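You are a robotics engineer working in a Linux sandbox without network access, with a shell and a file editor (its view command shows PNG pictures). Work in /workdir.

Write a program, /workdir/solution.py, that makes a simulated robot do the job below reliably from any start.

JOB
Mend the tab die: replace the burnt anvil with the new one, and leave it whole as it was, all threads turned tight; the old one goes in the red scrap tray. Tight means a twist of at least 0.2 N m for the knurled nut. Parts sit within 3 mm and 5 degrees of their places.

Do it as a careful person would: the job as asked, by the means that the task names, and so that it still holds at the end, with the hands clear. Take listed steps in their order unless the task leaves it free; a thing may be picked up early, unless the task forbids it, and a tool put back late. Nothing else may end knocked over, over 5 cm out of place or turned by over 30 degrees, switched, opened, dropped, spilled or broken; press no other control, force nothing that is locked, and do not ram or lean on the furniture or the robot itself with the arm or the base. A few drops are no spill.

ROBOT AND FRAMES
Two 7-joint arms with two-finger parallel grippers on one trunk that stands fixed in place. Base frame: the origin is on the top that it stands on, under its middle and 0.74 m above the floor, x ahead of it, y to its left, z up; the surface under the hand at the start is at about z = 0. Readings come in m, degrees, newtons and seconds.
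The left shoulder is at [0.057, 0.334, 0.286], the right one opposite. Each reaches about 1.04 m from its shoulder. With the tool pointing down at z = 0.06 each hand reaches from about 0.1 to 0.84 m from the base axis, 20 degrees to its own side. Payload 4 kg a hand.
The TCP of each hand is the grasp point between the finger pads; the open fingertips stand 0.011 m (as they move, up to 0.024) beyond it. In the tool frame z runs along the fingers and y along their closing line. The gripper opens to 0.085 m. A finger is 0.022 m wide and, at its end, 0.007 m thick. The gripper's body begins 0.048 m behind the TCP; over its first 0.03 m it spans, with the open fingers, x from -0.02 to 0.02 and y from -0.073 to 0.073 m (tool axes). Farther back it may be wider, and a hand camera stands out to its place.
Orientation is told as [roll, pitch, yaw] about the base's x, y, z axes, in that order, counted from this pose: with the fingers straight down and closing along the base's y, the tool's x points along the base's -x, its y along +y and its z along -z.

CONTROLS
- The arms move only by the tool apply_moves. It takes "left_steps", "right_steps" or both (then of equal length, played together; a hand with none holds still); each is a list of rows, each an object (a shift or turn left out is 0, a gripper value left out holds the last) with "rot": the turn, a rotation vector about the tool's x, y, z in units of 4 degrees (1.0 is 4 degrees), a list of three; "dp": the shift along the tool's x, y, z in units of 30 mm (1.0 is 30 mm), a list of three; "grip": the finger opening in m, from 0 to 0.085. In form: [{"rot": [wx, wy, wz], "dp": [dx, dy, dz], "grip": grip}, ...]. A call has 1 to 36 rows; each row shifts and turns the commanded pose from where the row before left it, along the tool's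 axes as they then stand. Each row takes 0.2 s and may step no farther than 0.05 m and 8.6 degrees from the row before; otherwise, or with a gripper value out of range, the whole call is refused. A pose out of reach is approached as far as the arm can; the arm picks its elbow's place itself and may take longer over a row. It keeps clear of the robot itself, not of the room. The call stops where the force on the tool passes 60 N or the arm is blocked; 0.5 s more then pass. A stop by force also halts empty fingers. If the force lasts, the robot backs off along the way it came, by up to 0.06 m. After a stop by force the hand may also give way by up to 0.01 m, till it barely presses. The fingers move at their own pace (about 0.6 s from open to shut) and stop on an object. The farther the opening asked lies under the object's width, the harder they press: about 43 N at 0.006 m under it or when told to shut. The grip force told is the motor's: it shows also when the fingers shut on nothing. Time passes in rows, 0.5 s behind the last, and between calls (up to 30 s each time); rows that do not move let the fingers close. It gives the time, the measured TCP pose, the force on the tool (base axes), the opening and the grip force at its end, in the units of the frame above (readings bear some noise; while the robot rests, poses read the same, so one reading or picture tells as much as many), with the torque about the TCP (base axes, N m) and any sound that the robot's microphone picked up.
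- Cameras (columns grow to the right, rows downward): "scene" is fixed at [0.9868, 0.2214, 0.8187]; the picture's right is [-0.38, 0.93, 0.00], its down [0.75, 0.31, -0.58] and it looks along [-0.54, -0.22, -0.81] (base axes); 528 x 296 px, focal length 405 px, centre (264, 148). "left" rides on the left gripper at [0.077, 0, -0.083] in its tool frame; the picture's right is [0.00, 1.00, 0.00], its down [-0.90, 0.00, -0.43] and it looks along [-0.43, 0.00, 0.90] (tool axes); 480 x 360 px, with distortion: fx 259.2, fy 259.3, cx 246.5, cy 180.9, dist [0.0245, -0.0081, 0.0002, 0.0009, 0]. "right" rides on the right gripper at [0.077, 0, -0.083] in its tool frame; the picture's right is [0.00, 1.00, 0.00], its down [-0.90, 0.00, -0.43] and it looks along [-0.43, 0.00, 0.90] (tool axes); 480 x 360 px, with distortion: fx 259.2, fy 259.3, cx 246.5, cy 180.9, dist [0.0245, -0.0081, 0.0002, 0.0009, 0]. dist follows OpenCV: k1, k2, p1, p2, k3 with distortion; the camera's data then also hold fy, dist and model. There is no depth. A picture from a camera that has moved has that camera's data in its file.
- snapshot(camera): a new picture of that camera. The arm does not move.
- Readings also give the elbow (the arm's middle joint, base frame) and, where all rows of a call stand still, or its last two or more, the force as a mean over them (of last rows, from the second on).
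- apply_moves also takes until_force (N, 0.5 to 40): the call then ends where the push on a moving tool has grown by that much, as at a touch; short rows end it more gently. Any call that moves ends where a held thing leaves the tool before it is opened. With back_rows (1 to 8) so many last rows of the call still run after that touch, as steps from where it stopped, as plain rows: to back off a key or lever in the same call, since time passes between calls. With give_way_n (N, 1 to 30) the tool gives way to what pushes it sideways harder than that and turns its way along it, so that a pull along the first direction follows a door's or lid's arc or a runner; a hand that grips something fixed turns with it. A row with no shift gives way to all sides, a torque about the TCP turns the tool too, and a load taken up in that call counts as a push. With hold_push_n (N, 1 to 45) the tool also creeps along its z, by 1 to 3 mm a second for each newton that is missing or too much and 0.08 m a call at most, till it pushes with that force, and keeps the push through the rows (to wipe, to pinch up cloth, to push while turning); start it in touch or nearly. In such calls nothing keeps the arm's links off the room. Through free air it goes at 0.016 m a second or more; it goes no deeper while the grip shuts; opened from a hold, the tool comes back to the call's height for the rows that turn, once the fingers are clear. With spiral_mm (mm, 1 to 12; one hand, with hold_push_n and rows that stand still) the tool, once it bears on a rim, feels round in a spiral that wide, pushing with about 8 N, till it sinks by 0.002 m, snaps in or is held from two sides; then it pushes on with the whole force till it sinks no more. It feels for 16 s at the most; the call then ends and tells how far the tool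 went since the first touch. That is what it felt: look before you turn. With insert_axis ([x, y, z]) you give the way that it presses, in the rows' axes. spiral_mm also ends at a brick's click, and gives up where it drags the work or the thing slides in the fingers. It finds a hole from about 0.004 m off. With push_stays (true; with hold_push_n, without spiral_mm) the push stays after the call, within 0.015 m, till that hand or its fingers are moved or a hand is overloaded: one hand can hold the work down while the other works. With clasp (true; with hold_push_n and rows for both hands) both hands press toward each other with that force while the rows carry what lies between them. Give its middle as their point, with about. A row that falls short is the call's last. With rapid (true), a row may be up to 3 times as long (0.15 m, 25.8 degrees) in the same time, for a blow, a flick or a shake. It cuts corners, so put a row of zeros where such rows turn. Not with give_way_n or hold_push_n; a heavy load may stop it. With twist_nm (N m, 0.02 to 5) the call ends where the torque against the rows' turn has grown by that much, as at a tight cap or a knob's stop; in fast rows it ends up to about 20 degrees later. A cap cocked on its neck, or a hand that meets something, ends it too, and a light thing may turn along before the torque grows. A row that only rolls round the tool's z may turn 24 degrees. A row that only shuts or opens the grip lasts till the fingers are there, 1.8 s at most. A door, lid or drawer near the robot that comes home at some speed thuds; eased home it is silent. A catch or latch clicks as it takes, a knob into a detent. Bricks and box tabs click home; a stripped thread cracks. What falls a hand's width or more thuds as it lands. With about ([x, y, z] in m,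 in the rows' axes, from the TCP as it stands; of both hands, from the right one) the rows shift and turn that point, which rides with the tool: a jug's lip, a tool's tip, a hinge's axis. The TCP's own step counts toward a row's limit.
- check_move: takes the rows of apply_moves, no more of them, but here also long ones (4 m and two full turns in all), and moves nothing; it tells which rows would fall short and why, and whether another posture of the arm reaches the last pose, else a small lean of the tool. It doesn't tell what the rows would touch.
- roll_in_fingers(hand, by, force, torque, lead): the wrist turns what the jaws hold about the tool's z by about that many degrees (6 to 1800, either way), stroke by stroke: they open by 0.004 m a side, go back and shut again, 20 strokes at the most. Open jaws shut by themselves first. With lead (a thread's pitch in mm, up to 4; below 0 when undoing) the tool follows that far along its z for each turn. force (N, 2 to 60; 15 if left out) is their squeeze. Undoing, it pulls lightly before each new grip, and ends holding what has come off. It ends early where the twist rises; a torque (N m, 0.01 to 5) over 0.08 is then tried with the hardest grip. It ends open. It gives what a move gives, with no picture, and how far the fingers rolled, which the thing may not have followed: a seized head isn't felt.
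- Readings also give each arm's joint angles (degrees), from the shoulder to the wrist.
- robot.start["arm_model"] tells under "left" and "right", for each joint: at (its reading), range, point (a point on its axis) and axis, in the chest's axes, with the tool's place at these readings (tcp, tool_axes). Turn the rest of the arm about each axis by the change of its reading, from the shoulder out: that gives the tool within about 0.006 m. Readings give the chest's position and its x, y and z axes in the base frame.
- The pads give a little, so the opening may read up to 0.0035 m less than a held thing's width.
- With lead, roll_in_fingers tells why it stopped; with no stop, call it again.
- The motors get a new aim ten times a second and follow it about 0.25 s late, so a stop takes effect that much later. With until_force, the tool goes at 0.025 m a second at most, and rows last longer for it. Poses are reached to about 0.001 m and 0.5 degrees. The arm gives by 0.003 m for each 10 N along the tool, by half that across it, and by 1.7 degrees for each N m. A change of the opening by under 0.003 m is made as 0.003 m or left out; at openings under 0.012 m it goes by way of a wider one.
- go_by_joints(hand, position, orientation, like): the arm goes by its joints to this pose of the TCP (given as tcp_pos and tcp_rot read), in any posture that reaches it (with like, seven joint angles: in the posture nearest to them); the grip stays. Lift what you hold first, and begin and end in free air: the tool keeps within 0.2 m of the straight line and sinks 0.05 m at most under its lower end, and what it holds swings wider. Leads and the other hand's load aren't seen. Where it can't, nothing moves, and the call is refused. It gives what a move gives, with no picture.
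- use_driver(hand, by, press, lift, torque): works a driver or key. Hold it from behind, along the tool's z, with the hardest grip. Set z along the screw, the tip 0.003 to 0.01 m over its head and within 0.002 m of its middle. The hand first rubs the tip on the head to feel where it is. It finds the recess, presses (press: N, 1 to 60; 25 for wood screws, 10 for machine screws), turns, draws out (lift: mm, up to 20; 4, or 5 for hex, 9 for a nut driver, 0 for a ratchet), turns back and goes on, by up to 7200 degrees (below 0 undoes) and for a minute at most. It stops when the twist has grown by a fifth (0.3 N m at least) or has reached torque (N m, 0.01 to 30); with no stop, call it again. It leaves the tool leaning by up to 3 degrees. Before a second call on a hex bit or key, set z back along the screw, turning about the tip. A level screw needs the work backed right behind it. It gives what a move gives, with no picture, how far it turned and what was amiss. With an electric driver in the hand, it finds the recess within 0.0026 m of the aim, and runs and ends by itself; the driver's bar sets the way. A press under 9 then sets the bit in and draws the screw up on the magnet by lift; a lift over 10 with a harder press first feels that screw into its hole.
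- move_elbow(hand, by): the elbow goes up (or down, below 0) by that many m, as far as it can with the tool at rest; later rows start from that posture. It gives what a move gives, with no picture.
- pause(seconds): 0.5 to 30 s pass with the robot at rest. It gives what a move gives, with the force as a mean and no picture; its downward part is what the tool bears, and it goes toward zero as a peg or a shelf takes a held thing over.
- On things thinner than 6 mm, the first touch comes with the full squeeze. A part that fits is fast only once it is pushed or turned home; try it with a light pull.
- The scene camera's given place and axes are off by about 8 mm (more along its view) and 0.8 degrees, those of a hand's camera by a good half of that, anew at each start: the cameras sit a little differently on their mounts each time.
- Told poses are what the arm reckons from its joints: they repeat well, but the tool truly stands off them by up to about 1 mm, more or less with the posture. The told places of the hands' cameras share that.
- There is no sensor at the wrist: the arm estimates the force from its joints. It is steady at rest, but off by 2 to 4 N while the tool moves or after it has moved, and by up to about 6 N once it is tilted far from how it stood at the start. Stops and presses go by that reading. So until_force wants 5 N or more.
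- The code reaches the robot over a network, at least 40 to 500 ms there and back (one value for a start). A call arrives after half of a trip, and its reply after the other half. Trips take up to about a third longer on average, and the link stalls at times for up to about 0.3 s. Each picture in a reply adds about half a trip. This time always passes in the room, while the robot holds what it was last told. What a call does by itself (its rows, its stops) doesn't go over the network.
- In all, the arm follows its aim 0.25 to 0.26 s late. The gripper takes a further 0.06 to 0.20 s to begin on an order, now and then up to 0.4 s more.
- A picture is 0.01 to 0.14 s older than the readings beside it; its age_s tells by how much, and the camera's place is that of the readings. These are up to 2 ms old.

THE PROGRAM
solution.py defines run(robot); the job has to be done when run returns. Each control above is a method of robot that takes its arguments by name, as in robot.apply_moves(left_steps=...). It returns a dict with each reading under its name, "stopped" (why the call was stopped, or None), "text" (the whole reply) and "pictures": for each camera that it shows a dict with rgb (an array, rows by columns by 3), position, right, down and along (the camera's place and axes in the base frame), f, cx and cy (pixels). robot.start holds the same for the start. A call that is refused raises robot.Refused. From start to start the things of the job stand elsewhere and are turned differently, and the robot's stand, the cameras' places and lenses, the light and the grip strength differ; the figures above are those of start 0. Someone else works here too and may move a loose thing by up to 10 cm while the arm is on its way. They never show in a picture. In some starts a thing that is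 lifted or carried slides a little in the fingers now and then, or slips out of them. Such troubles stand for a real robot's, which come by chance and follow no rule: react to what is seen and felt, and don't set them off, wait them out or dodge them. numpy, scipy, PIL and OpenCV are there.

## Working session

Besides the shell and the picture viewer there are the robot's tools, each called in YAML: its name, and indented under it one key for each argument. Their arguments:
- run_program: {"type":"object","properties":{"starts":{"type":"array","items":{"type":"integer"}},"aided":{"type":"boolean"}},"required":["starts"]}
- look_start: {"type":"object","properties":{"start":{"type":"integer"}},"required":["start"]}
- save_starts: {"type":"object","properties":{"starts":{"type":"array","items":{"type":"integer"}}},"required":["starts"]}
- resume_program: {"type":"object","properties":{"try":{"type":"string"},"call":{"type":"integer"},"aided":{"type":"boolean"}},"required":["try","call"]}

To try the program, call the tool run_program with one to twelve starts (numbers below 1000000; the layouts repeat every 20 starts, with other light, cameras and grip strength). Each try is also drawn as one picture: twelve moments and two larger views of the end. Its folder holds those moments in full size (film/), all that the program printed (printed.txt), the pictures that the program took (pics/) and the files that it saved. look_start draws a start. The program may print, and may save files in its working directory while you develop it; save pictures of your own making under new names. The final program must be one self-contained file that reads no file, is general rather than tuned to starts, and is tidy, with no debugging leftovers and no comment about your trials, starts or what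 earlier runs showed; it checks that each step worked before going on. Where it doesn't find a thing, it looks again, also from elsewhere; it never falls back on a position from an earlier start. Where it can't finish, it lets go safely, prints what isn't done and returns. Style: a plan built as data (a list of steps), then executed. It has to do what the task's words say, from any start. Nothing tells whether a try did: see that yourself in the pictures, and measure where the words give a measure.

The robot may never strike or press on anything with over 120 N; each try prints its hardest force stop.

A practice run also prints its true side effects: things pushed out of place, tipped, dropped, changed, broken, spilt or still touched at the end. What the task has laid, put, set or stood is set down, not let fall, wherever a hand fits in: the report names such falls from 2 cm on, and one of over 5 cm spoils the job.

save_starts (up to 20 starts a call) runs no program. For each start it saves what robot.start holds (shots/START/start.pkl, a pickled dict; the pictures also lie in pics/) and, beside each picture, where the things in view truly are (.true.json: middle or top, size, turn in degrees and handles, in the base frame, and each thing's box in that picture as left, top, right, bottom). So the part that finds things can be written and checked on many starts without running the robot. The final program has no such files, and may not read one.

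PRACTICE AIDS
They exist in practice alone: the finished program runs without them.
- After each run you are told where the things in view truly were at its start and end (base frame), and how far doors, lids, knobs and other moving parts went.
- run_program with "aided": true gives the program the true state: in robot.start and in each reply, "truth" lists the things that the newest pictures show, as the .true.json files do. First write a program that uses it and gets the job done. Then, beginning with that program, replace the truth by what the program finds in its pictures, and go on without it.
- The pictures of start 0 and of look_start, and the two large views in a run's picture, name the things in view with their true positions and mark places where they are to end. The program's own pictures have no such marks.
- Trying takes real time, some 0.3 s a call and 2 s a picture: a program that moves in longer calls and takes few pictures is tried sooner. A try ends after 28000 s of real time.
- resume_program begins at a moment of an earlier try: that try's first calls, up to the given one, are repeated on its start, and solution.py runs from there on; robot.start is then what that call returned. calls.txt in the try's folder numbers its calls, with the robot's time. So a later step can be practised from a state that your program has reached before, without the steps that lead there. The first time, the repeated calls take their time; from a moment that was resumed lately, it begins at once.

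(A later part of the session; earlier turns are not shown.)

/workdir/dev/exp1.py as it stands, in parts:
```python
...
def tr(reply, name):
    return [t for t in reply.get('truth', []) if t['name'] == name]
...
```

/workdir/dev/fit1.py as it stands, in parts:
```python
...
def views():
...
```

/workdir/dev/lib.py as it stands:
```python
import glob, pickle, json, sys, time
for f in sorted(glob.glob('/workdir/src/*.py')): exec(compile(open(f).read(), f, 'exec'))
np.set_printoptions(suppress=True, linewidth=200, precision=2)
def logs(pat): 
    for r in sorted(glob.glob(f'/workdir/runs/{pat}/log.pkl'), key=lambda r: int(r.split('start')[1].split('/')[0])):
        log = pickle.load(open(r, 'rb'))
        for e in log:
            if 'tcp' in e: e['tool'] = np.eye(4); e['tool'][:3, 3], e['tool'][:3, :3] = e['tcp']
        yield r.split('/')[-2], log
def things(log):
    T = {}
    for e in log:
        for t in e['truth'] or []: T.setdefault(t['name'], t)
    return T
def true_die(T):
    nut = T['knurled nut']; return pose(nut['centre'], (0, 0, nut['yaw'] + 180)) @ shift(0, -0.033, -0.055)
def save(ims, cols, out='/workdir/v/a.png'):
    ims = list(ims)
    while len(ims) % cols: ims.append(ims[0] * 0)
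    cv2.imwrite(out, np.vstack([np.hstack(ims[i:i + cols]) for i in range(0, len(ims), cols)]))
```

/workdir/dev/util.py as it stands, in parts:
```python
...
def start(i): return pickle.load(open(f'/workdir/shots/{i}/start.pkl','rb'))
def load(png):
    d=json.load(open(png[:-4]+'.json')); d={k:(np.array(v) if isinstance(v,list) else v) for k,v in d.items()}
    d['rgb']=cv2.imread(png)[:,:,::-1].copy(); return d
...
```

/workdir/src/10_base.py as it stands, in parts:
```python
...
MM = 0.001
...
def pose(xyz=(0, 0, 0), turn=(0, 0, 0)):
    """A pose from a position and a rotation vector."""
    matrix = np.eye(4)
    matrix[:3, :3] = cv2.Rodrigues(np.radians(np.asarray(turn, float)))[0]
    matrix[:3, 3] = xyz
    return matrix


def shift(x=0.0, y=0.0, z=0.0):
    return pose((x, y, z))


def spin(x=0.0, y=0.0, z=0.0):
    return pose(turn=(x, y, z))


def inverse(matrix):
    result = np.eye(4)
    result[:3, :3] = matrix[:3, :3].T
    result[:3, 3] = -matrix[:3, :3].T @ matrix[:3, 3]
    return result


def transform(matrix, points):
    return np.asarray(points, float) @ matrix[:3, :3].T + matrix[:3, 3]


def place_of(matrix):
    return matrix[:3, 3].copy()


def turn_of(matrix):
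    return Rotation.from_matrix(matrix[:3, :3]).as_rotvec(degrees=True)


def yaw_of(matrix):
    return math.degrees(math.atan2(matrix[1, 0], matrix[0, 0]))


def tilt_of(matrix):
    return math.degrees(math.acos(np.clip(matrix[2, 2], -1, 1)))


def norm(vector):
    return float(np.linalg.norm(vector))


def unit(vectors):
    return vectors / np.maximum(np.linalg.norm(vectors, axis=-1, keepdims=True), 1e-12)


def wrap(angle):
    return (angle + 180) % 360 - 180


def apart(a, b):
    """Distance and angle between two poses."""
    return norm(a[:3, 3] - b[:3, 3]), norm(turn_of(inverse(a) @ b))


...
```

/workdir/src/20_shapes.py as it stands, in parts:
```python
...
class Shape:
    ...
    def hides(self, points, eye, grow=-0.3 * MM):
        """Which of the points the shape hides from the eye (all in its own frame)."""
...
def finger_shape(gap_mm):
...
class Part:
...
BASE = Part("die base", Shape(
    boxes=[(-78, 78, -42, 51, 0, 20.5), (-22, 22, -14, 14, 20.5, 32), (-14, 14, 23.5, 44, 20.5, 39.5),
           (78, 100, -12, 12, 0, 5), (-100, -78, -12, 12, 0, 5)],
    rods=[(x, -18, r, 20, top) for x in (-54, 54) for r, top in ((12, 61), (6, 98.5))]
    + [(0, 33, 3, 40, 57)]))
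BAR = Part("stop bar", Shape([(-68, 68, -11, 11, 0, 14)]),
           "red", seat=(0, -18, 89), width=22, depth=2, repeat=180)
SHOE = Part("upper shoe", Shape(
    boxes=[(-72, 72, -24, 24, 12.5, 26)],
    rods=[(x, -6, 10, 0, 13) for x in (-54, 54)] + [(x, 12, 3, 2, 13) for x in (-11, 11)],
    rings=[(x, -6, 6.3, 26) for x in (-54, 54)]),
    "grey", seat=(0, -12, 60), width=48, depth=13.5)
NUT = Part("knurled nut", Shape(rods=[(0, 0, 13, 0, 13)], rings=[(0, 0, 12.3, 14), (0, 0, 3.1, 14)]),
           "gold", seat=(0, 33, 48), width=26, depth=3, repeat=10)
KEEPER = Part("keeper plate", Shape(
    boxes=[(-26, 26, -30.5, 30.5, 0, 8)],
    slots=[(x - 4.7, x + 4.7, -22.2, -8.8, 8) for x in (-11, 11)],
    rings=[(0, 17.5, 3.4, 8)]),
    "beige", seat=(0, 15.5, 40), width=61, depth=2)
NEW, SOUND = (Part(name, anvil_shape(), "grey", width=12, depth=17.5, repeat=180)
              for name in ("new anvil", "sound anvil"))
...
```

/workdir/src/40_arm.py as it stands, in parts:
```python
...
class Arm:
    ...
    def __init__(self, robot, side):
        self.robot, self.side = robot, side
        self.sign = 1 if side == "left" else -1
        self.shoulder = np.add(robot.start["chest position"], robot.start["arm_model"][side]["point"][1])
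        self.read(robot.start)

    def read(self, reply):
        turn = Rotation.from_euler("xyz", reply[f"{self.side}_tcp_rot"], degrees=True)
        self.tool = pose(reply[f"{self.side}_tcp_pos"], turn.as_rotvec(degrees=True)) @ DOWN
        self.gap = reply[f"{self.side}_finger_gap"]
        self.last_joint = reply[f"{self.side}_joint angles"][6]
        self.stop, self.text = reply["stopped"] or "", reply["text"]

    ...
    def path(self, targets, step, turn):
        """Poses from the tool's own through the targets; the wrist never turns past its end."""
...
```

View /workdir/v/a.png

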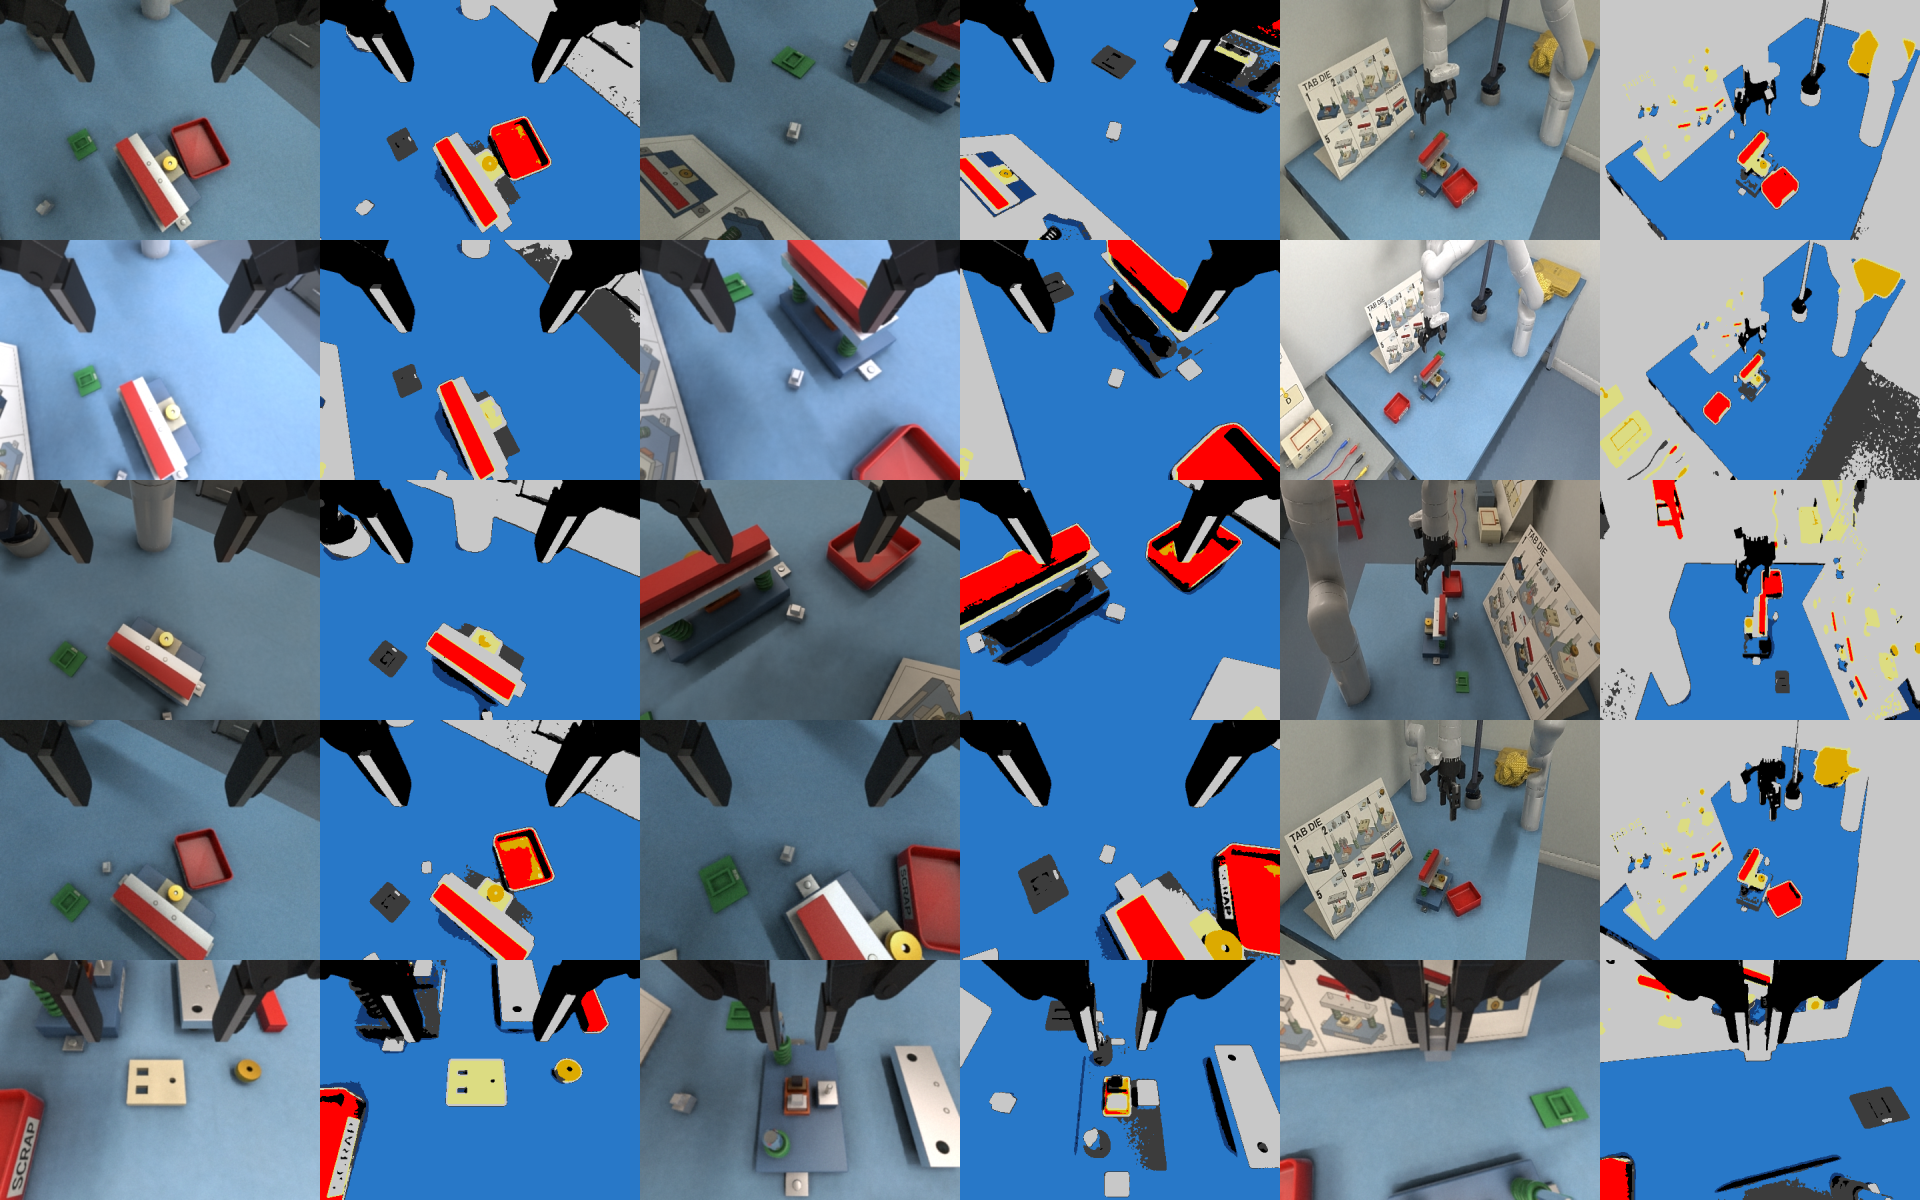

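```bash
cd /workdir; cat > src/30_vision.py <<'E'


# ---------------------------------------------------------------------------
# Seeing: colour regions find a thing roughly, its edges give the exact pose.
# A "thing" is a pair of a part and its pose.
# ---------------------------------------------------------------------------

HAND_CAMERA = shift(0.0769, 0, -0.0835) @ spin(y=-25.5) @ spin(z=90)
STANCES = (spin(), spin(x=90), spin(y=90), spin(x=180))


class View:
    """One picture, with the pose of its camera and its pixels sorted by colour."""

    def __init__(self, picture, gap=None, mount=None, table_tint=None):
        self.lens = picture
        axes = np.stack([picture[key] for key in ("right", "down", "along")], 1)
        told = pose(picture["position"], Rotation.from_matrix(axes).as_rotvec(degrees=True))
        self.told, self.camera = told, told if mount is None else told @ mount
        self.tool = told @ inverse(HAND_CAMERA)
        self.fingers = [] if gap is None else [(Part("fingers", finger_shape(round(gap / MM))), self.tool)]
        rgb = np.asarray(picture["rgb"], np.float32)
        self.image = cv2.GaussianBlur(rgb, (0, 0), 0.6)
        self.size = np.array(rgb.shape[1::-1])

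        soft = cv2.GaussianBlur(rgb, (0, 0), 0.8) + 8
        tint = np.log(soft[..., :1] / soft[..., [2, 1]])
        bluish = (tint[..., 0] <= min(-0.2, np.percentile(tint[..., 0], 30)) + 0.05) & (soft[..., 2] > 60)
        self.table_tint = np.median(tint[bluish], 0) if table_tint is None else table_tint
        warm, reddish = np.moveaxis(tint - self.table_tint, 2, 0)
        table = (np.abs(warm) < 0.1) & (np.abs(reddish) < 0.07)
        self.brightness = np.median(soft[table].mean(1)) if table.sum() > 500 else 140.0
        self.light = soft.mean(2) / self.brightness
        pale = (warm > 0.18) & (reddish > 0.05) & (reddish < 0.7) & (self.light > 0.45)
        self.colours = {"table": table & (self.light > 0.45), "red": reddish > 0.7, "pale": pale,
                        "grey": pale & (warm < 0.62), "beige": pale & (warm > 0.35) & (warm < 1.0),
                        "gold": (warm > 0.42) & (reddish > 0.05) & (reddish < 0.75),
                        "black": (self.light < 0.62) & (warm > 0.12)}

    def project(self, points, camera=None):
        """Pixels of points of the base frame."""
        local = transform(inverse(self.camera if camera is None else camera), points)
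        x, y = (local[..., :2] / np.maximum(local[..., 2:], 5 * MM)).T
        k1, k2, p1, p2, k3 = self.lens.get("dist", np.zeros(5))
        r = np.minimum(x * x + y * y, 3)
        scale = 1 + k1 * r + k2 * r ** 2 + k3 * r ** 3
        u = x * scale + 2 * p1 * x * y + p2 * (r + 2 * x * x)
        v = y * scale + 2 * p2 * x * y + p1 * (r + 2 * y * y)
        return np.stack([self.lens["cx"] - 0.5 + self.lens["f"] * u,
                         self.lens["cy"] - 0.5 + self.lens.get("fy", self.lens["f"]) * v], -1)

    def on_plane(self, pixel, height):
        """The point at this height that a pixel shows."""
        eye, aim = place_of(self.camera), np.array(pixel, float)
        for _ in range(3):
            ray = self.camera[:3, :3] @ np.r_[(aim - [self.lens["cx"], self.lens["cy"]]) / self.lens["f"], 1]
            point = eye + ray * (height - eye[2]) / min(ray[2], -0.05)
            aim += pixel - self.project(point)
        return point

    def outlines(self, part, where):
        solids = [transform(where, solid) for solid in part.shape.solids]
        return [self.project(solid) for solid in solids
                if transform(inverse(self.camera), solid)[:, 2].min() > 2 * MM]

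    def cover(self, things, grow=0, corner=(0, 0), size=None):
        """The pixels that the things take up, in the picture or in a window of it."""
        mask = np.zeros((self.size if size is None else size)[::-1], np.uint8)
        for part, where in things:
            for outline in self.outlines(part, where):
                hull = cv2.convexHull(np.round(np.clip(outline - corner, -9999, 9999) * 16).astype(np.int32))
                cv2.fillConvexPoly(mask, hull, 1, shift=4)
        return (cv2.dilate(mask, disc(grow)) if grow else mask) > 0

    def masked(self, others):
        """The pixels that the fingers and the other things may take up."""
        return self.cover(self.fingers, 5) | self.cover(others, 3)

    def likeness(self, things, masked, search=0):
        """How well the things' colours fit the picture, and at which shift of up to `search` pixels.

        The last thing is in front. A perfect fit that is wholly in sight scores 1.
        """
        outlines = [outline for thing in things for outline in self.outlines(*thing)]
        if not outlines:
            return -1.0, np.zeros(2)
        low, high = np.vstack(outlines).min(0), np.vstack(outlines).max(0)
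        if (high - low).max() > 3 * self.size.max():
            return -1.0, np.zeros(2)
        rim = int(np.clip(0.1 * (high - low).min(), 3, 8))
        corner, size = low.astype(int) - rim - 2, (high - low).astype(int) + 2 * rim + 6
        window = functools.partial(crop, corner=corner - search, size=size + 2 * search)
        seen, table = window(~masked), window(self.colours["table"])
        groups = {colour: [thing for thing in things if thing[0].colour == colour]
                  for colour in dict.fromkeys(part.colour for part, _ in reversed(things))}
        score, taken = 0, np.zeros(size[::-1], bool)
        for colour, group in groups.items():
            inside = self.cover(group, 0, corner, size) & ~taken
            around = cv2.dilate(inside.astype(np.uint8), disc(rim)) > cv2.dilate(inside.astype(np.uint8), disc(1))
            taken |= inside
            fitting = window(self.colours[colour])
            score += mean_under(seen * (1.3 * fitting - 0.7 * table - 0.3), inside)
            score -= mean_under(seen * fitting, around)
        _, best, _, at = cv2.minMaxLoc(score / len(groups))
        return best, np.array(at, float) - search

    def blobs(self, colour, masked, least=12):
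        """Middle, area and extent of the regions of one colour."""
        mask = cv2.morphologyEx((self.colours[colour] & ~masked).astype(np.uint8), cv2.MORPH_OPEN, disc(1))
        _, _, stats, middles = cv2.connectedComponentsWithStats(mask)
        return [(middle, stat[4], stat[2:4].max()) for middle, stat in zip(middles[1:], stats[1:])
                if stat[4] >= least]

    def edges(self, things, others, reach, colour=None):
        """The visible edge points of the things, and the nearest edge in the picture for each.

        With a colour, only the things' outline is matched, to the border of that colour.
        """
        eye, rows = place_of(self.camera), []
        for part, where in things:
            shape = part.shape
            points, sight = transform(where, shape.points), transform(inverse(where), eye) - shape.points
            facing = [(sight * face).sum(1) > 0 for face in (shape.face_a, shape.face_b)]
            underside = np.minimum(shape.face_a @ where[2, :3], shape.face_b @ where[2, :3]) < -0.5
            row = np.c_[points, shape.tangents @ where[:3, :3].T, np.where(underside, 0.4, 1.0)]
            rows.append(row[facing[0] ^ facing[1] if colour else facing[0] | facing[1]])
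        rows = np.vstack(rows)
        for part, where in [*things, *others, *self.fingers]:
            back, grow = inverse(where), 0.6 * MM if part.name == "fingers" else -0.3 * MM
            rows = rows[~part.shape.hides(transform(back, rows[:, :3]), transform(back, eye), grow)]
        pixels = self.project(rows[:, :3])
        inside = ((pixels > 3) & (pixels < self.size - 4)).all(1)
        rows, pixels = rows[inside], pixels[inside]
        normals = unit(self.project(rows[:, :3] + 0.1 * MM * rows[:, 3:6]) - pixels)[:, ::-1] * [1, -1]
        image = self.image * (140 / self.brightness)
        if colour:
            image = cv2.GaussianBlur(self.colours[colour].astype(np.float32) * 100, (0, 0), 0.8)
        offsets, strengths = nearest_edges(image, pixels, normals, reach)
        return Edges(rows[:, :3], pixels + normals * offsets[:, None], normals,
                     rows[:, 6], np.clip((strengths - 3) / 14, 0, 1))


@dataclass
class Edges:
    points: np.ndarray
    pixels: np.ndarray
    normals: np.ndarray
    weights: np.ndarray
    strengths: np.ndarray

    def errors(self, pixels):
        return ((pixels - self.pixels) * self.normals).sum(1)


def disc(radius):
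    return cv2.getStructuringElement(cv2.MORPH_ELLIPSE, (2 * radius + 1, 2 * radius + 1))


def crop(mask, corner, size):
    """A window of a mask, with zeros where it lies outside."""
    move = np.float32([[1, 0, -corner[0]], [0, 1, -corner[1]]])
    return cv2.warpAffine(mask.astype(np.uint8), move, tuple(map(int, size)), flags=cv2.INTER_NEAREST)


def mean_under(values, stencil):
    """The mean of the values under a stencil, for each place of the stencil."""
    stencil = stencil.astype(np.float32) / max(stencil.sum(), 1)
    return cv2.matchTemplate(values.astype(np.float32), stencil, cv2.TM_CCORR)


def nearest_edges(image, pixels, normals, reach):
    """Along each normal, the offset and the strength of the most likely edge."""
    if not len(pixels):
        return np.zeros(0), np.zeros(0)
    steps = np.arange(-reach - 1, reach + 1.01, 0.5)
    line = pixels[:, None] + normals[:, None] * steps[:, None]
    along = (normals[:, ::-1] * [1, -1])[:, None]
    profile = np.mean([cv2.remap(image, (line + side * along).astype(np.float32), None, cv2.INTER_CUBIC,
                                 borderMode=cv2.BORDER_REPLICATE) for side in (-1.2, 0, 1.2)], 0)
    slope = np.linalg.norm(np.atleast_3d(profile[:, 2:] - profile[:, :-2]), axis=2)
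    before, here, after, steps = slope[:, :-2], slope[:, 1:-1], slope[:, 2:], steps[2:-2]
    merit = np.sqrt(here) * np.exp(-0.75 * (steps / reach) ** 2) * (here >= before) * (here >= after)
    best = np.arange(len(pixels)), merit.argmax(1)
    bend = np.minimum(before[best] - 2 * here[best] + after[best], -1e-6)
    offsets = steps[best[1]] + np.clip(0.25 * (before[best] - after[best]) / bend, -0.5, 0.5)
    return offsets, here[best] * (merit[best] > 0)


def fit(views, things, axes, reaches, others=(), frame=None, colour=None, remount=False):
    """Move the things as one until their edges lie on those in the pictures.

    `axes` names the free shifts (xyz) and turns (XYZ) in the axes of `frame`. With `remount`,
    the camera's seat on the hand is corrected as well. Gives the moved things and the share
    of their edges that is borne out.
    """
    free = ["xyzXYZ".index(axis) for axis in axes] + list(range(6, 12)) * remount
    for reach in reaches:
        found = [view.edges(things, others, reach, colour) for view in views]
        pivot = np.eye(4) if frame is None else frame.copy()
        pivot[:3, 3] = transform(things[-1][1], things[-1][0].shape.middle)

        def changes(values):
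            full = np.zeros(12)
            full[free] = values
            return pivot @ pose(full[:3] * MM, full[3:6]) @ inverse(pivot), pose(full[6:9] * MM, full[9:])

        def errors(values):
            move, mount = changes(values)
            return np.concatenate([edges.errors(view.project(transform(move, edges.points), view.camera @ mount))
                                   for view, edges in zip(views, found)])

        weights, strengths = (np.concatenate([getattr(edges, key) for edges in found])
                              for key in ("weights", "strengths"))
        values = least_squares(lambda x: np.r_[errors(x) * weights * strengths, 0.05 * x], np.zeros(len(free)),
                               loss="cauchy", f_scale=max(0.3, reach / 5), max_nfev=10).x
        support = (weights * strengths ** 0.5) @ np.exp(-errors(values) ** 2) / max(weights.sum(), 30)
        move, mount = changes(values)
        things = [(part, move @ where) for part, where in things]
        for view in views:
            view.camera = view.camera @ mount
    return things, support


def resting(part, turn, xy, floor=0.0):
    """The pose of a part that is turned so and rests on a level floor with its middle over xy."""
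    middle = transform(turn, part.shape.middle)
    lowest = transform(turn, part.shape.corners)[:, 2].min()
    return shift(xy[0] - middle[0], xy[1] - middle[1], floor - lowest) @ turn


def sightings(view, part, others, stances=STANCES[:1], floor=0.0, company=()):
    """Likely poses of a part from its colour, as (likeness, pose), the best first.

    `company` lists things that go with the part, posed in its frame.
    """
    masked, found = view.masked(others), []
    repeat = 360 if company else part.repeat

    def slid(where, offset):
        middle = transform(where, part.shape.middle)
        return shift(*(view.on_plane(view.project(middle) + offset, middle[2]) - middle)) @ where

    def likeness(where, search):
        things = [(mate, where @ offset) for mate, offset in company] + [(part, where)]
        return view.likeness(things, masked, search)

    for pixel, area, extent in view.blobs(part.colour, masked):
        for stance in stances:
            height = transform(resting(part, stance, (0, 0), floor), part.shape.middle)[2]
            xy = view.on_plane(pixel, height)[:2]
            expected = view.cover([(part, resting(part, stance, xy, floor))]).sum()
            if not 0.25 * expected < area < (8 if company else 3) * expected:
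                continue
            search = int(0.15 * extent + 0.5 * abs(area ** 0.5 - expected ** 0.5)) + 2
            for yaw in range(0, repeat if stance[2, 2] ** 2 > 0.5 else 360, 10):
                where = resting(part, spin(z=yaw) @ stance, xy, floor)
                score, offset = likeness(where, search)
                found.append((score, slid(where, offset)))
    best = []
    for _, where in sorted(found, key=lambda item: -item[0])[:24]:
        tries = [resting(part, spin(z=yaw) @ where, transform(where, part.shape.middle), floor) for yaw in (-3, 0, 3)]
        score, offset, where = max(((*likeness(where, 3), where) for where in tries), key=lambda item: item[0])
        best.append((score, slid(where, offset)))
    return sorted(best, key=lambda item: -item[0])


def seated(part, die):
    return die @ shift(*np.multiply(part.seat, MM))


def whole_die(die):
    return [(part, seated(part, die)) for part in (BASE, KEEPER, NUT, SHOE, BAR)]


def spot_die(view):
    """The rough pose of the assembled die in one picture, with its likeness."""
    to_die = inverse(seated(BAR, np.eye(4)))
    company = [(Part(part.name, part.shape, "pale"), seated(part, to_die)) for part in (KEEPER, NUT, SHOE)]
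    found = sightings(view, BAR, [], floor=BAR.seat[2] * MM, company=company)
    return (found[0][0], found[0][1] @ to_die) if found else (0.0, None)


def calibrate(views, die):
    """The die's exact pose and the camera's true seat, from views all round the die."""
    things = whole_die(die)
    bar = fit(views, things[-1:], "xyZ", (20, 10, 5), colour="red", remount=True)[0][0][1]
    things, support = fit(views, whole_die(bar @ inverse(seated(BAR, np.eye(4)))), "xyZ", (4, 2.5, 1.5, 1.5),
                          remount=True)
    return things[0][1], inverse(views[0].told) @ views[0].camera, support
E
cat > /tmp/a.py <<'E'
exec(open('/workdir/dev/lib.py').read())
sys.path.insert(0,'/workdir/dev'); import util
for i in range(20):
    s=util.start(i); o,y=util.die(i); die=pose(o,(0,0,y)); out=[]
    for c in ('scene','left','right'):
        t=time.time(); v=View(s['pictures'][c],None if c=='scene' else 0.085); sc,d=spot_die(v)
        out.append(f"{c[0]} {sc:.2f} "+(f"{apart(d,die)[0]*1000:5.0f} {apart(d,die)[1]:4.0f}" if d is not None else ' '*10)+f" {time.time()-t:.1f}s")
    print(i,*out,sep=' | ')
E
python /tmp/a.py
```

```text
Traceback (most recent call last):
  File "/tmp/a.py", line 6, in <module>
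    t=time.time(); v=View(s['pictures'][c],None if c=='scene' else 0.085); sc,d=spot_die(v)
                                                                                ~~~~~~~~^^^
  File "/workdir/src/30_vision.py", line 279, in spot_die
    found = sightings(view, BAR, [], floor=BAR.seat[2] * MM, company=company)
  File "/workdir/src/30_vision.py", line 257, in sightings
    score, offset = likeness(where, search)
                    ~~~~~~~~^^^^^^^^^^^^^^^
  File "/workdir/src/30_vision.py", line 245, in likeness
    return view.likeness(things, masked, search)
           ~~~~~~~~~~~~~^^^^^^^^^^^^^^^^^^^^^^^^
  File "/workdir/src/30_vision.py", line 102, in likeness
    score += mean_under(seen * (1.3 * fitting - 0.7 * table - 0.3), inside)
             ~~~~~~~~~~^^^^^^^^^^^^^^^^^^^^^^^^^^^^^^^^^^^^^^^^^^^^^^^^^^^^
  File "/workdir/src/30_vision.py", line 168, in mean_under
    return cv2.matchTemplate(values.astype(np.float32), stencil, cv2.TM_CCORR)
           ~~~~~~~~~~~~~~~~~^^^^^^^^^^^^^^^^^^^^^^^^^^^^^^^^^^^^^^^^^^^^^^^^^^
cv2.error: OpenCV(4.12.0) /io/opencv/modules/imgproc/src/templmatch.cpp:1168: error: (-215:Assertion failed) (depth == CV_8U || depth == CV_32F) && type == _templ.type() && _img.dims() <= 2 in function 'matchTemplate'
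```

```bash
cd /workdir; python - <<'E'
s=open('src/30_vision.py').read()
s=s.replace("stencil = stencil.astype(np.float32) / max(stencil.sum(), 1)","stencil = (stencil / max(stencil.sum(), 1)).astype(np.float32)")
open('src/30_vision.py','w').write(s)
E
python /tmp/a.py
```

```text
0 | s 0.89    19    0 0.5s | l 0.79     2    0 0.5s | r 0.36     9    0 0.6s
1 | s 0.90    10    3 0.4s | l 0.86     2    0 0.6s | r 0.77     5    0 0.5s
2 | s 0.88    27    2 0.4s | l 0.84     8    2 0.6s | r 0.74     9    2 0.6s
3 | s 0.85    30    3 0.4s | l 0.74     1    0 0.6s | r 0.52     7    0 0.6s
4 | s 0.70    15    3 0.4s | l 0.88     7    0 0.6s | r 0.68     6    0 0.7s
5 | s 0.83    27    0 0.3s | l 0.13    60   20 0.4s | r 0.41     8    0 0.6s
6 | s 0.90    20    3 0.5s | l 0.54     7    0 0.5s | r 0.70    14    0 0.7s
7 | s 0.91    19    0 0.5s | l 0.70     5    0 0.5s | r -0.05   146   50 0.4s
8 | s 0.77    13    2 0.4s | l 0.06   237  152 0.6s | r 0.75     5    2 0.9s
9 | s 0.70    10    2 0.5s | l -0.01   253  165 0.6s | r 0.80    11    2 0.9s
10 | s 0.86    17    3 0.5s | l 0.81     7    0 0.6s | r 0.53    12    3 0.6s
11 | s 0.89    24    0 0.5s | l 0.25   135  153 0.4s | r 0.29     8    0 0.7s
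12 | s 0.64    19    3 0.4s | l 0.78     6    0 0.5s | r 0.84     7    0 0.8s
13 | s 0.87    10    2 0.5s | l 0.84     6    2 0.7s | r 0.58     6    2 0.7s
14 | s 0.87     9    0 0.5s | l 0.68    15    0 0.7s | r 0.32    10    0 0.7s
15 | s 0.84    22    3 0.5s | l 0.29   115  173 0.4s | r 0.54     6    3 0.6s
16 | s 0.74     5    3 0.5s | l 0.46     4    3 0.5s | r 0.42    11    0 0.7s
17 | s 0.85    14    0 0.5s | l 0.87     7    0 0.7s | r 0.71     5    0 0.6s
18 | s 0.84     6    3 0.4s | l 0.82     5    0 0.5s | r 0.53     4    3 0.7s
19 | s 0.77    17    3 0.4s | l 0.20     9    3 0.6s | r 0.13    62   47 0.5s
```

```bash
cd /workdir; cat > /tmp/a.py <<'E'
exec(open('/workdir/dev/lib.py').read())
C={}
for name,log in list(logs('01[34]*'))+list(logs('010*')):
    T=things(log); td=true_die(T); t=time.time()
    V=[View(e['pic'],e['gap']) for e in log if e['tag']=='calib']
    sc,d=spot_die(V[2]); die,mount,sup=calibrate(V,d)
    e=inverse(td)@die; m=HAND_CAMERA@mount@inverse(HAND_CAMERA)
    print(name[4:].ljust(7),f'{sc:.2f} sup {sup:.2f}',e[:3,3]*1000,round(yaw_of(e),2),'mount',mount[:3,3]*1000,turn_of(mount),f'{time.time()-t:.1f}s')
    C[name]=(die,mount,V[2].table_tint)
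pickle.dump(C,open('/workdir/dev/calib.pkl','wb'))
E
python /tmp/a.py
```

```text
start0  0.91 sup 0.76 [ 0.13 -0.44  0.  ] -1.07 mount [-0.76  3.72 -0.68] [ 0.32 -0.43  0.84] 1.2s
start1  0.88 sup 0.78 [0.91 0.3  0.  ] 0.93 mount [ 0.36  2.57 -1.82] [-0.07  0.43 -0.7 ] 1.4s
start2  0.71 sup 0.77 [ 0.37 -0.31  0.  ] -5.0 mount [ 7.52  0.43 13.96] [ 0.54 -2.4   4.63] 1.3s
start3  0.91 sup 0.76 [-0.78  0.6   0.  ] -1.94 mount [ 0.69  2.42 -1.78] [ 0.43 -0.65  1.57] 1.4s
start4  0.89 sup 0.76 [1.24 0.62 0.  ] 3.28 mount [-5.36 -1.08 -0.27] [ 0.26  1.34 -2.95] 1.4s
start5  0.92 sup 0.76 [0.18 0.83 0.  ] 4.46 mount [-2.32 -2.81 -4.42] [ 0.11  1.66 -3.79] 1.9s
start8  0.76 sup 0.76 [ 1.18 -0.33  0.  ] -4.64 mount [ 4.77 -3.86 -2.16] [-0.31 -1.65  4.53] 2.0s
start9  0.71 sup 0.81 [-0.52  1.14  0.  ] 4.55 mount [-11.67   3.87  -5.19] [ 0.47  1.71 -3.77] 2.0s
start10 0.92 sup 0.73 [-0.82 -0.22  0.  ] -0.49 mount [-1.6   0.8  -2.52] [-0.07 -0.32  0.14] 1.4s
start12 0.84 sup 0.75 [0.35 0.45 0.  ] 7.37 mount [-12.94  -0.59  -2.99] [ 0.03  3.23 -6.45] 2.0s
start13 0.77 sup 0.75 [-0.67  0.93  0.  ] -6.34 mount [ 5.74 -1.16 -5.85] [ 0.35 -2.9   6.29] 1.4s
start17 0.82 sup 0.75 [-0.14 -0.06  0.  ] -10.83 mount [13.24 -3.18 -6.3 ] [-0.01 -4.54  9.67] 1.7s
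start18 0.91 sup 0.71 [ 0.29 -0.16  0.  ] -2.15 mount [3.68 3.32 0.03] [-0.33 -0.98  1.75] 1.4s
start19 0.88 sup 0.87 [-2.35  0.18 -0.  ] -1.46 mount [2.87 4.35 9.56] [ 0.57 -0.17  1.3 ] 1.5s
start6  0.91 sup 0.70 [0.14 0.39 0.  ] -3.23 mount [ 5.73 -3.96  3.44] [ 0.38 -1.36  3.11] 1.5s
```

```bash
cd /workdir; sed -i "s/if e\['tag'\]=='calib'\]/if e['tag'] in ('calib','survey','anvil','over stop bar','at stop bar')]/; s/V\[2\]/V[3]/g" /tmp/a.py; python /tmp/a.py
```

```text
start0  0.91 sup 0.72 [ 0.19 -0.38  0.  ] -0.04 mount [-2.08  3.79 -0.35] [ 0.35  0.03 -0.14] 1.5s
start1  0.88 sup 0.76 [0.87 0.36 0.  ] 0.01 mount [ 1.38  2.01 -1.53] [-0.2   0.07  0.14] 1.4s
start2  0.71 sup 0.73 [ 0.26 -0.3   0.  ] 0.12 mount [ 1.17 -0.11 14.12] [ 0.47 -0.21 -0.03] 1.4s
start3  0.91 sup 0.74 [-0.8   0.58  0.  ] -0.02 mount [-1.95  2.61 -1.53] [ 0.48  0.19 -0.18] 1.3s
start4  0.89 sup 0.74 [1.27 0.62 0.  ] -0.12 mount [-0.84 -1.18 -0.04] [ 0.29 -0.09  0.11] 1.4s
start5  0.92 sup 0.71 [0.31 0.83 0.  ] -0.07 mount [ 4.16 -2.75 -3.95] [ 0.12 -0.29  0.27] 1.8s
start8  0.76 sup 0.73 [ 1.16 -0.28  0.  ] 0.02 mount [-1.94 -4.52 -2.08] [-0.42  0.36  0.3 ] 2.0s
start9  0.71 sup 0.76 [-0.44  1.17  0.  ] -0.02 mount [-5.27  2.78 -4.95] [ 0.41 -0.31  0.34] 2.0s
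start10 0.92 sup 0.71 [-0.92 -0.25  0.  ] 0.05 mount [-2.26  0.84 -2.06] [-0.06 -0.1  -0.37] 1.4s
start12 0.84 sup 0.72 [0.4  0.42 0.  ] -0.0 mount [-2.12 -2.27 -3.19] [-0.16 -0.07  0.17] 1.9s
start13 0.77 sup 0.72 [-0.76  1.08  0.  ] 0.16 mount [-2.55 -1.68 -5.48] [ 0.28 -0.33  0.34] 1.4s
start17 0.82 sup 0.73 [-0.22 -0.09  0.  ] 0.05 mount [-2.51 -4.1  -6.64] [-0.01  0.14 -0.16] 1.9s
start18 0.91 sup 0.69 [ 0.27 -0.12  0.  ] -0.07 mount [1.02 2.83 0.15] [-0.42 -0.1  -0.11] 1.6s
start19 0.88 sup 0.84 [ 0.93  0.79 -0.  ] -0.26 mount [0.48 2.38 9.  ] [0.51 0.19 0.16] 1.8s
start6  0.91 sup 0.71 [0.13 0.35 0.  ] -0.95 mount [ 2.84 -3.78  3.26] [ 0.47 -0.46  1.05] 1.8s
```

```bash
cd /workdir; cat >> src/30_vision.py <<'E'


def judge(views, part, where, others, axes, reaches=(4, 2, 1.5), frame=None):
    """Fit a part from this first guess; gives its score (about 1 at best) and its pose."""
    things, support = fit(views, [(part, where)], axes, reaches, others, frame)
    likeness = np.mean([view.likeness(things, view.masked(others))[0] for view in views])
    return (support + likeness) / 2, things[0][1]


def distinct(found, part, limit):
    """The first few of the (score, pose) pairs that are not just the same pose again."""
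    kept = []
    for score, where in found:
        if len(kept) < limit and not any(same_pose(part, where, other, 6 * MM, 14) for _, other in kept):
            kept.append((score, where))
    return kept


def same_pose(part, a, b, distance, angle):
    gaps = [apart(a @ spin(z=turn), b) for turn in range(0, 360, part.repeat)]
    return any(gap[0] < distance and gap[1] < angle for gap in gaps)
E
cat > /tmp/a.py <<'E'
exec(open('/workdir/dev/lib.py').read())
C=pickle.load(open('/workdir/dev/calib.pkl','rb'))
def desc(p,w): 
    c=transform(w,(p.shape.corners.min(0)+p.shape.corners.max(0))/2); return c
for name,log in list(logs('01[34]*')):
    T=things(log); die,mount,tint=C[name]; others=whole_die(die); off=die[:3,3]-true_die(T)[:3,3]; t=time.time()
    V=[View(e['pic'],e['gap'],mount,tint) for e in log if e['tag']=='anvil']; tr=T['new anvil']
    S=[View(e['pic'],e['gap'],mount,tint) for e in log if e['tag'] in('calib','survey')]
    s=''
    for v in S:
        f=sightings(v,NEW,others,STANCES)
        s+=f" {f[0][0]:.2f}/{norm(desc(NEW,f[0][1])-tr['centre'])*1000:.0f}" if f else ' -'
    print(name[4:].ljust(7),'survey',s,f'{time.time()-t:.1f}s'); t=time.time()
    for views in (V[1:2],V):
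        c=distinct(sorted([x for v in views for x in sightings(v,NEW,others,STANCES)],key=lambda x:-x[0]),NEW,10)
        r=distinct(sorted([judge(views,NEW,w,others,'xyZ') for _,w in c],key=lambda x:-x[0]),NEW,3); w=r[0][1]
        print('      ',len(views),np.array([x[0] for x in r]),(desc(NEW,w)-tr['centre']-off)*1000,'tilt',round(tilt_of(w)),tr['tilt'],'yaw',round(wrap(2*(yaw_of(w)-tr['yaw']))/2,1),f'{time.time()-t:.1f}s',end=''); t=time.time()
    print()
E
python /tmp/a.py
```

```text
start0  survey  0.77/3 0.70/525 0.84/2 0.75/2 0.67/4 0.66/5 2.2s
       1 [0.75 0.63 0.52] [-0.47 -0.34 -0.25] tilt 0 0 yaw 0.8 0.6s       3 [0.72 0.42 0.41] [-0.26 -0.38 -0.25] tilt 0 0 yaw -0.1 1.5s
start1  survey  0.64/615 0.66/398 0.73/4 0.87/2 0.76/1 0.61/256 2.5s
       1 [0.75 0.65 0.51] [ 0.67  0.33 -0.25] tilt 0 0 yaw 0.0 0.5s       3 [0.75 0.51 0.41] [ 0.56  0.13 -0.25] tilt 0 0 yaw 0.8 1.7s
start2  survey  0.71/3 0.75/339 0.42/1 0.63/3 0.18/3 0.76/2 2.6s
       1 [0.69 0.55 0.46] [ 0.37 -0.3  -0.25] tilt 0 0 yaw 0.1 0.5s       3 [0.68 0.45 0.38] [ 0.55 -0.34 -0.25] tilt 0 0 yaw 1.1 1.5s
start3  survey  0.70/3 0.56/503 - 0.80/3 - 0.70/7 1.6s
       1 [0.72 0.65 0.52] [-0.22  0.47 -0.25] tilt 0 0 yaw -1.7 0.7s       3 [0.72 0.46 0.44] [-0.29  0.34 -0.25] tilt 0 0 yaw -1.0 1.6s
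start4  survey  0.93/3 0.69/529 0.76/4 0.83/3 0.64/3 0.78/4 1.9s
       1 [0.76 0.58 0.54] [-0.25 -0.3   0.  ] tilt 90 90 yaw 0.5 0.6s       3 [0.76 0.53 0.53] [-0.08 -0.52  0.  ] tilt 90 90 yaw 0.1 1.8s
start5  survey  0.77/566 0.65/528 0.50/2 0.56/437 0.58/5 0.51/1 2.7s
       1 [0.71 0.63 0.46] [ 0.39  0.03 -0.25] tilt 0 0 yaw -1.3 0.4s       3 [0.68 0.38 0.38] [ 0.21 -0.26 -0.25] tilt 0 0 yaw 1.2 1.3s
start8  survey  0.49/3 0.77/347 0.75/2 0.96/2 0.89/2 0.76/512 2.2s
       1 [0.8  0.77 0.71] [ 0.29 -0.59 -0.25] tilt 0 0 yaw -0.2 0.7s       3 [0.75 0.56 0.4 ] [ 0.08 -0.59 -0.25] tilt 0 0 yaw 0.2 1.5s
start9  survey  - 0.67/0 0.75/407 0.79/1 0.66/2 0.60/375 1.9s
       1 [0.75 0.6  0.4 ] [ 0.07 -0.24 -0.25] tilt 0 0 yaw 0.0 0.6s       3 [0.73 0.46 0.45] [ 0.15 -0.23 -0.25] tilt 0 0 yaw -0.5 1.4s
start10 survey  0.86/0 0.63/349 0.66/4 0.83/1 0.54/452 0.73/1 2.5s
       1 [0.8  0.64 0.57] [-0.4   0.07  0.  ] tilt 90 90 yaw 0.9 0.4s       3 [0.71 0.52 0.5 ] [-0.01 -0.08  0.  ] tilt 90 90 yaw -1.0 1.6s
start12 survey  0.77/1 0.93/0 0.74/1 0.62/2 0.68/1 0.45/227 1.9s
       1 [0.66 0.58 0.47] [ 0.04  0.21 -0.25] tilt 0 0 yaw -0.4 0.7s       3 [0.69 0.55 0.42] [ 0.06  0.21 -0.25] tilt 0 0 yaw -0.6 1.4s
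start13 survey  0.96/2 0.93/1 0.93/2 0.91/3 0.89/2 0.35/2 1.9s
       1 [0.78 0.67 0.59] [-0.37 -0.66 -0.25] tilt 0 0 yaw -0.4 0.6s       3 [0.77 0.56 0.53] [-0.43 -0.67 -0.25] tilt 0 0 yaw -0.0 1.6s
start17 survey  0.78/3 0.70/570 - 0.83/3 0.41/9 0.70/12 1.6s
       1 [0.73 0.7  0.57] [ 0.11 -0.75 -0.25] tilt 0 0 yaw 0.7 0.4s       3 [0.72 0.53 0.39] [ 0.19 -0.5  -0.25] tilt 0 0 yaw 0.1 1.6s
start18 survey  0.58/653 0.75/3 0.94/1 0.89/2 0.67/2 0.67/0 2.4s
       1 [0.73 0.65 0.58] [ 0.41 -0.16 -0.25] tilt 0 0 yaw 0.6 0.6s       3 [0.69 0.51 0.39] [ 0.09 -0.01 -0.25] tilt 0 0 yaw 0.6 1.4s
start19 survey  0.85/2 0.81/2 0.87/2 0.81/2 0.79/2 0.81/3 2.2s
       1 [0.72 0.65 0.51] [-0.43  0.29 -0.25] tilt 0 0 yaw 0.2 0.7s       3 [0.7  0.54 0.46] [-0.28  0.33 -0.25] tilt 0 0 yaw -0.3 1.9s
```

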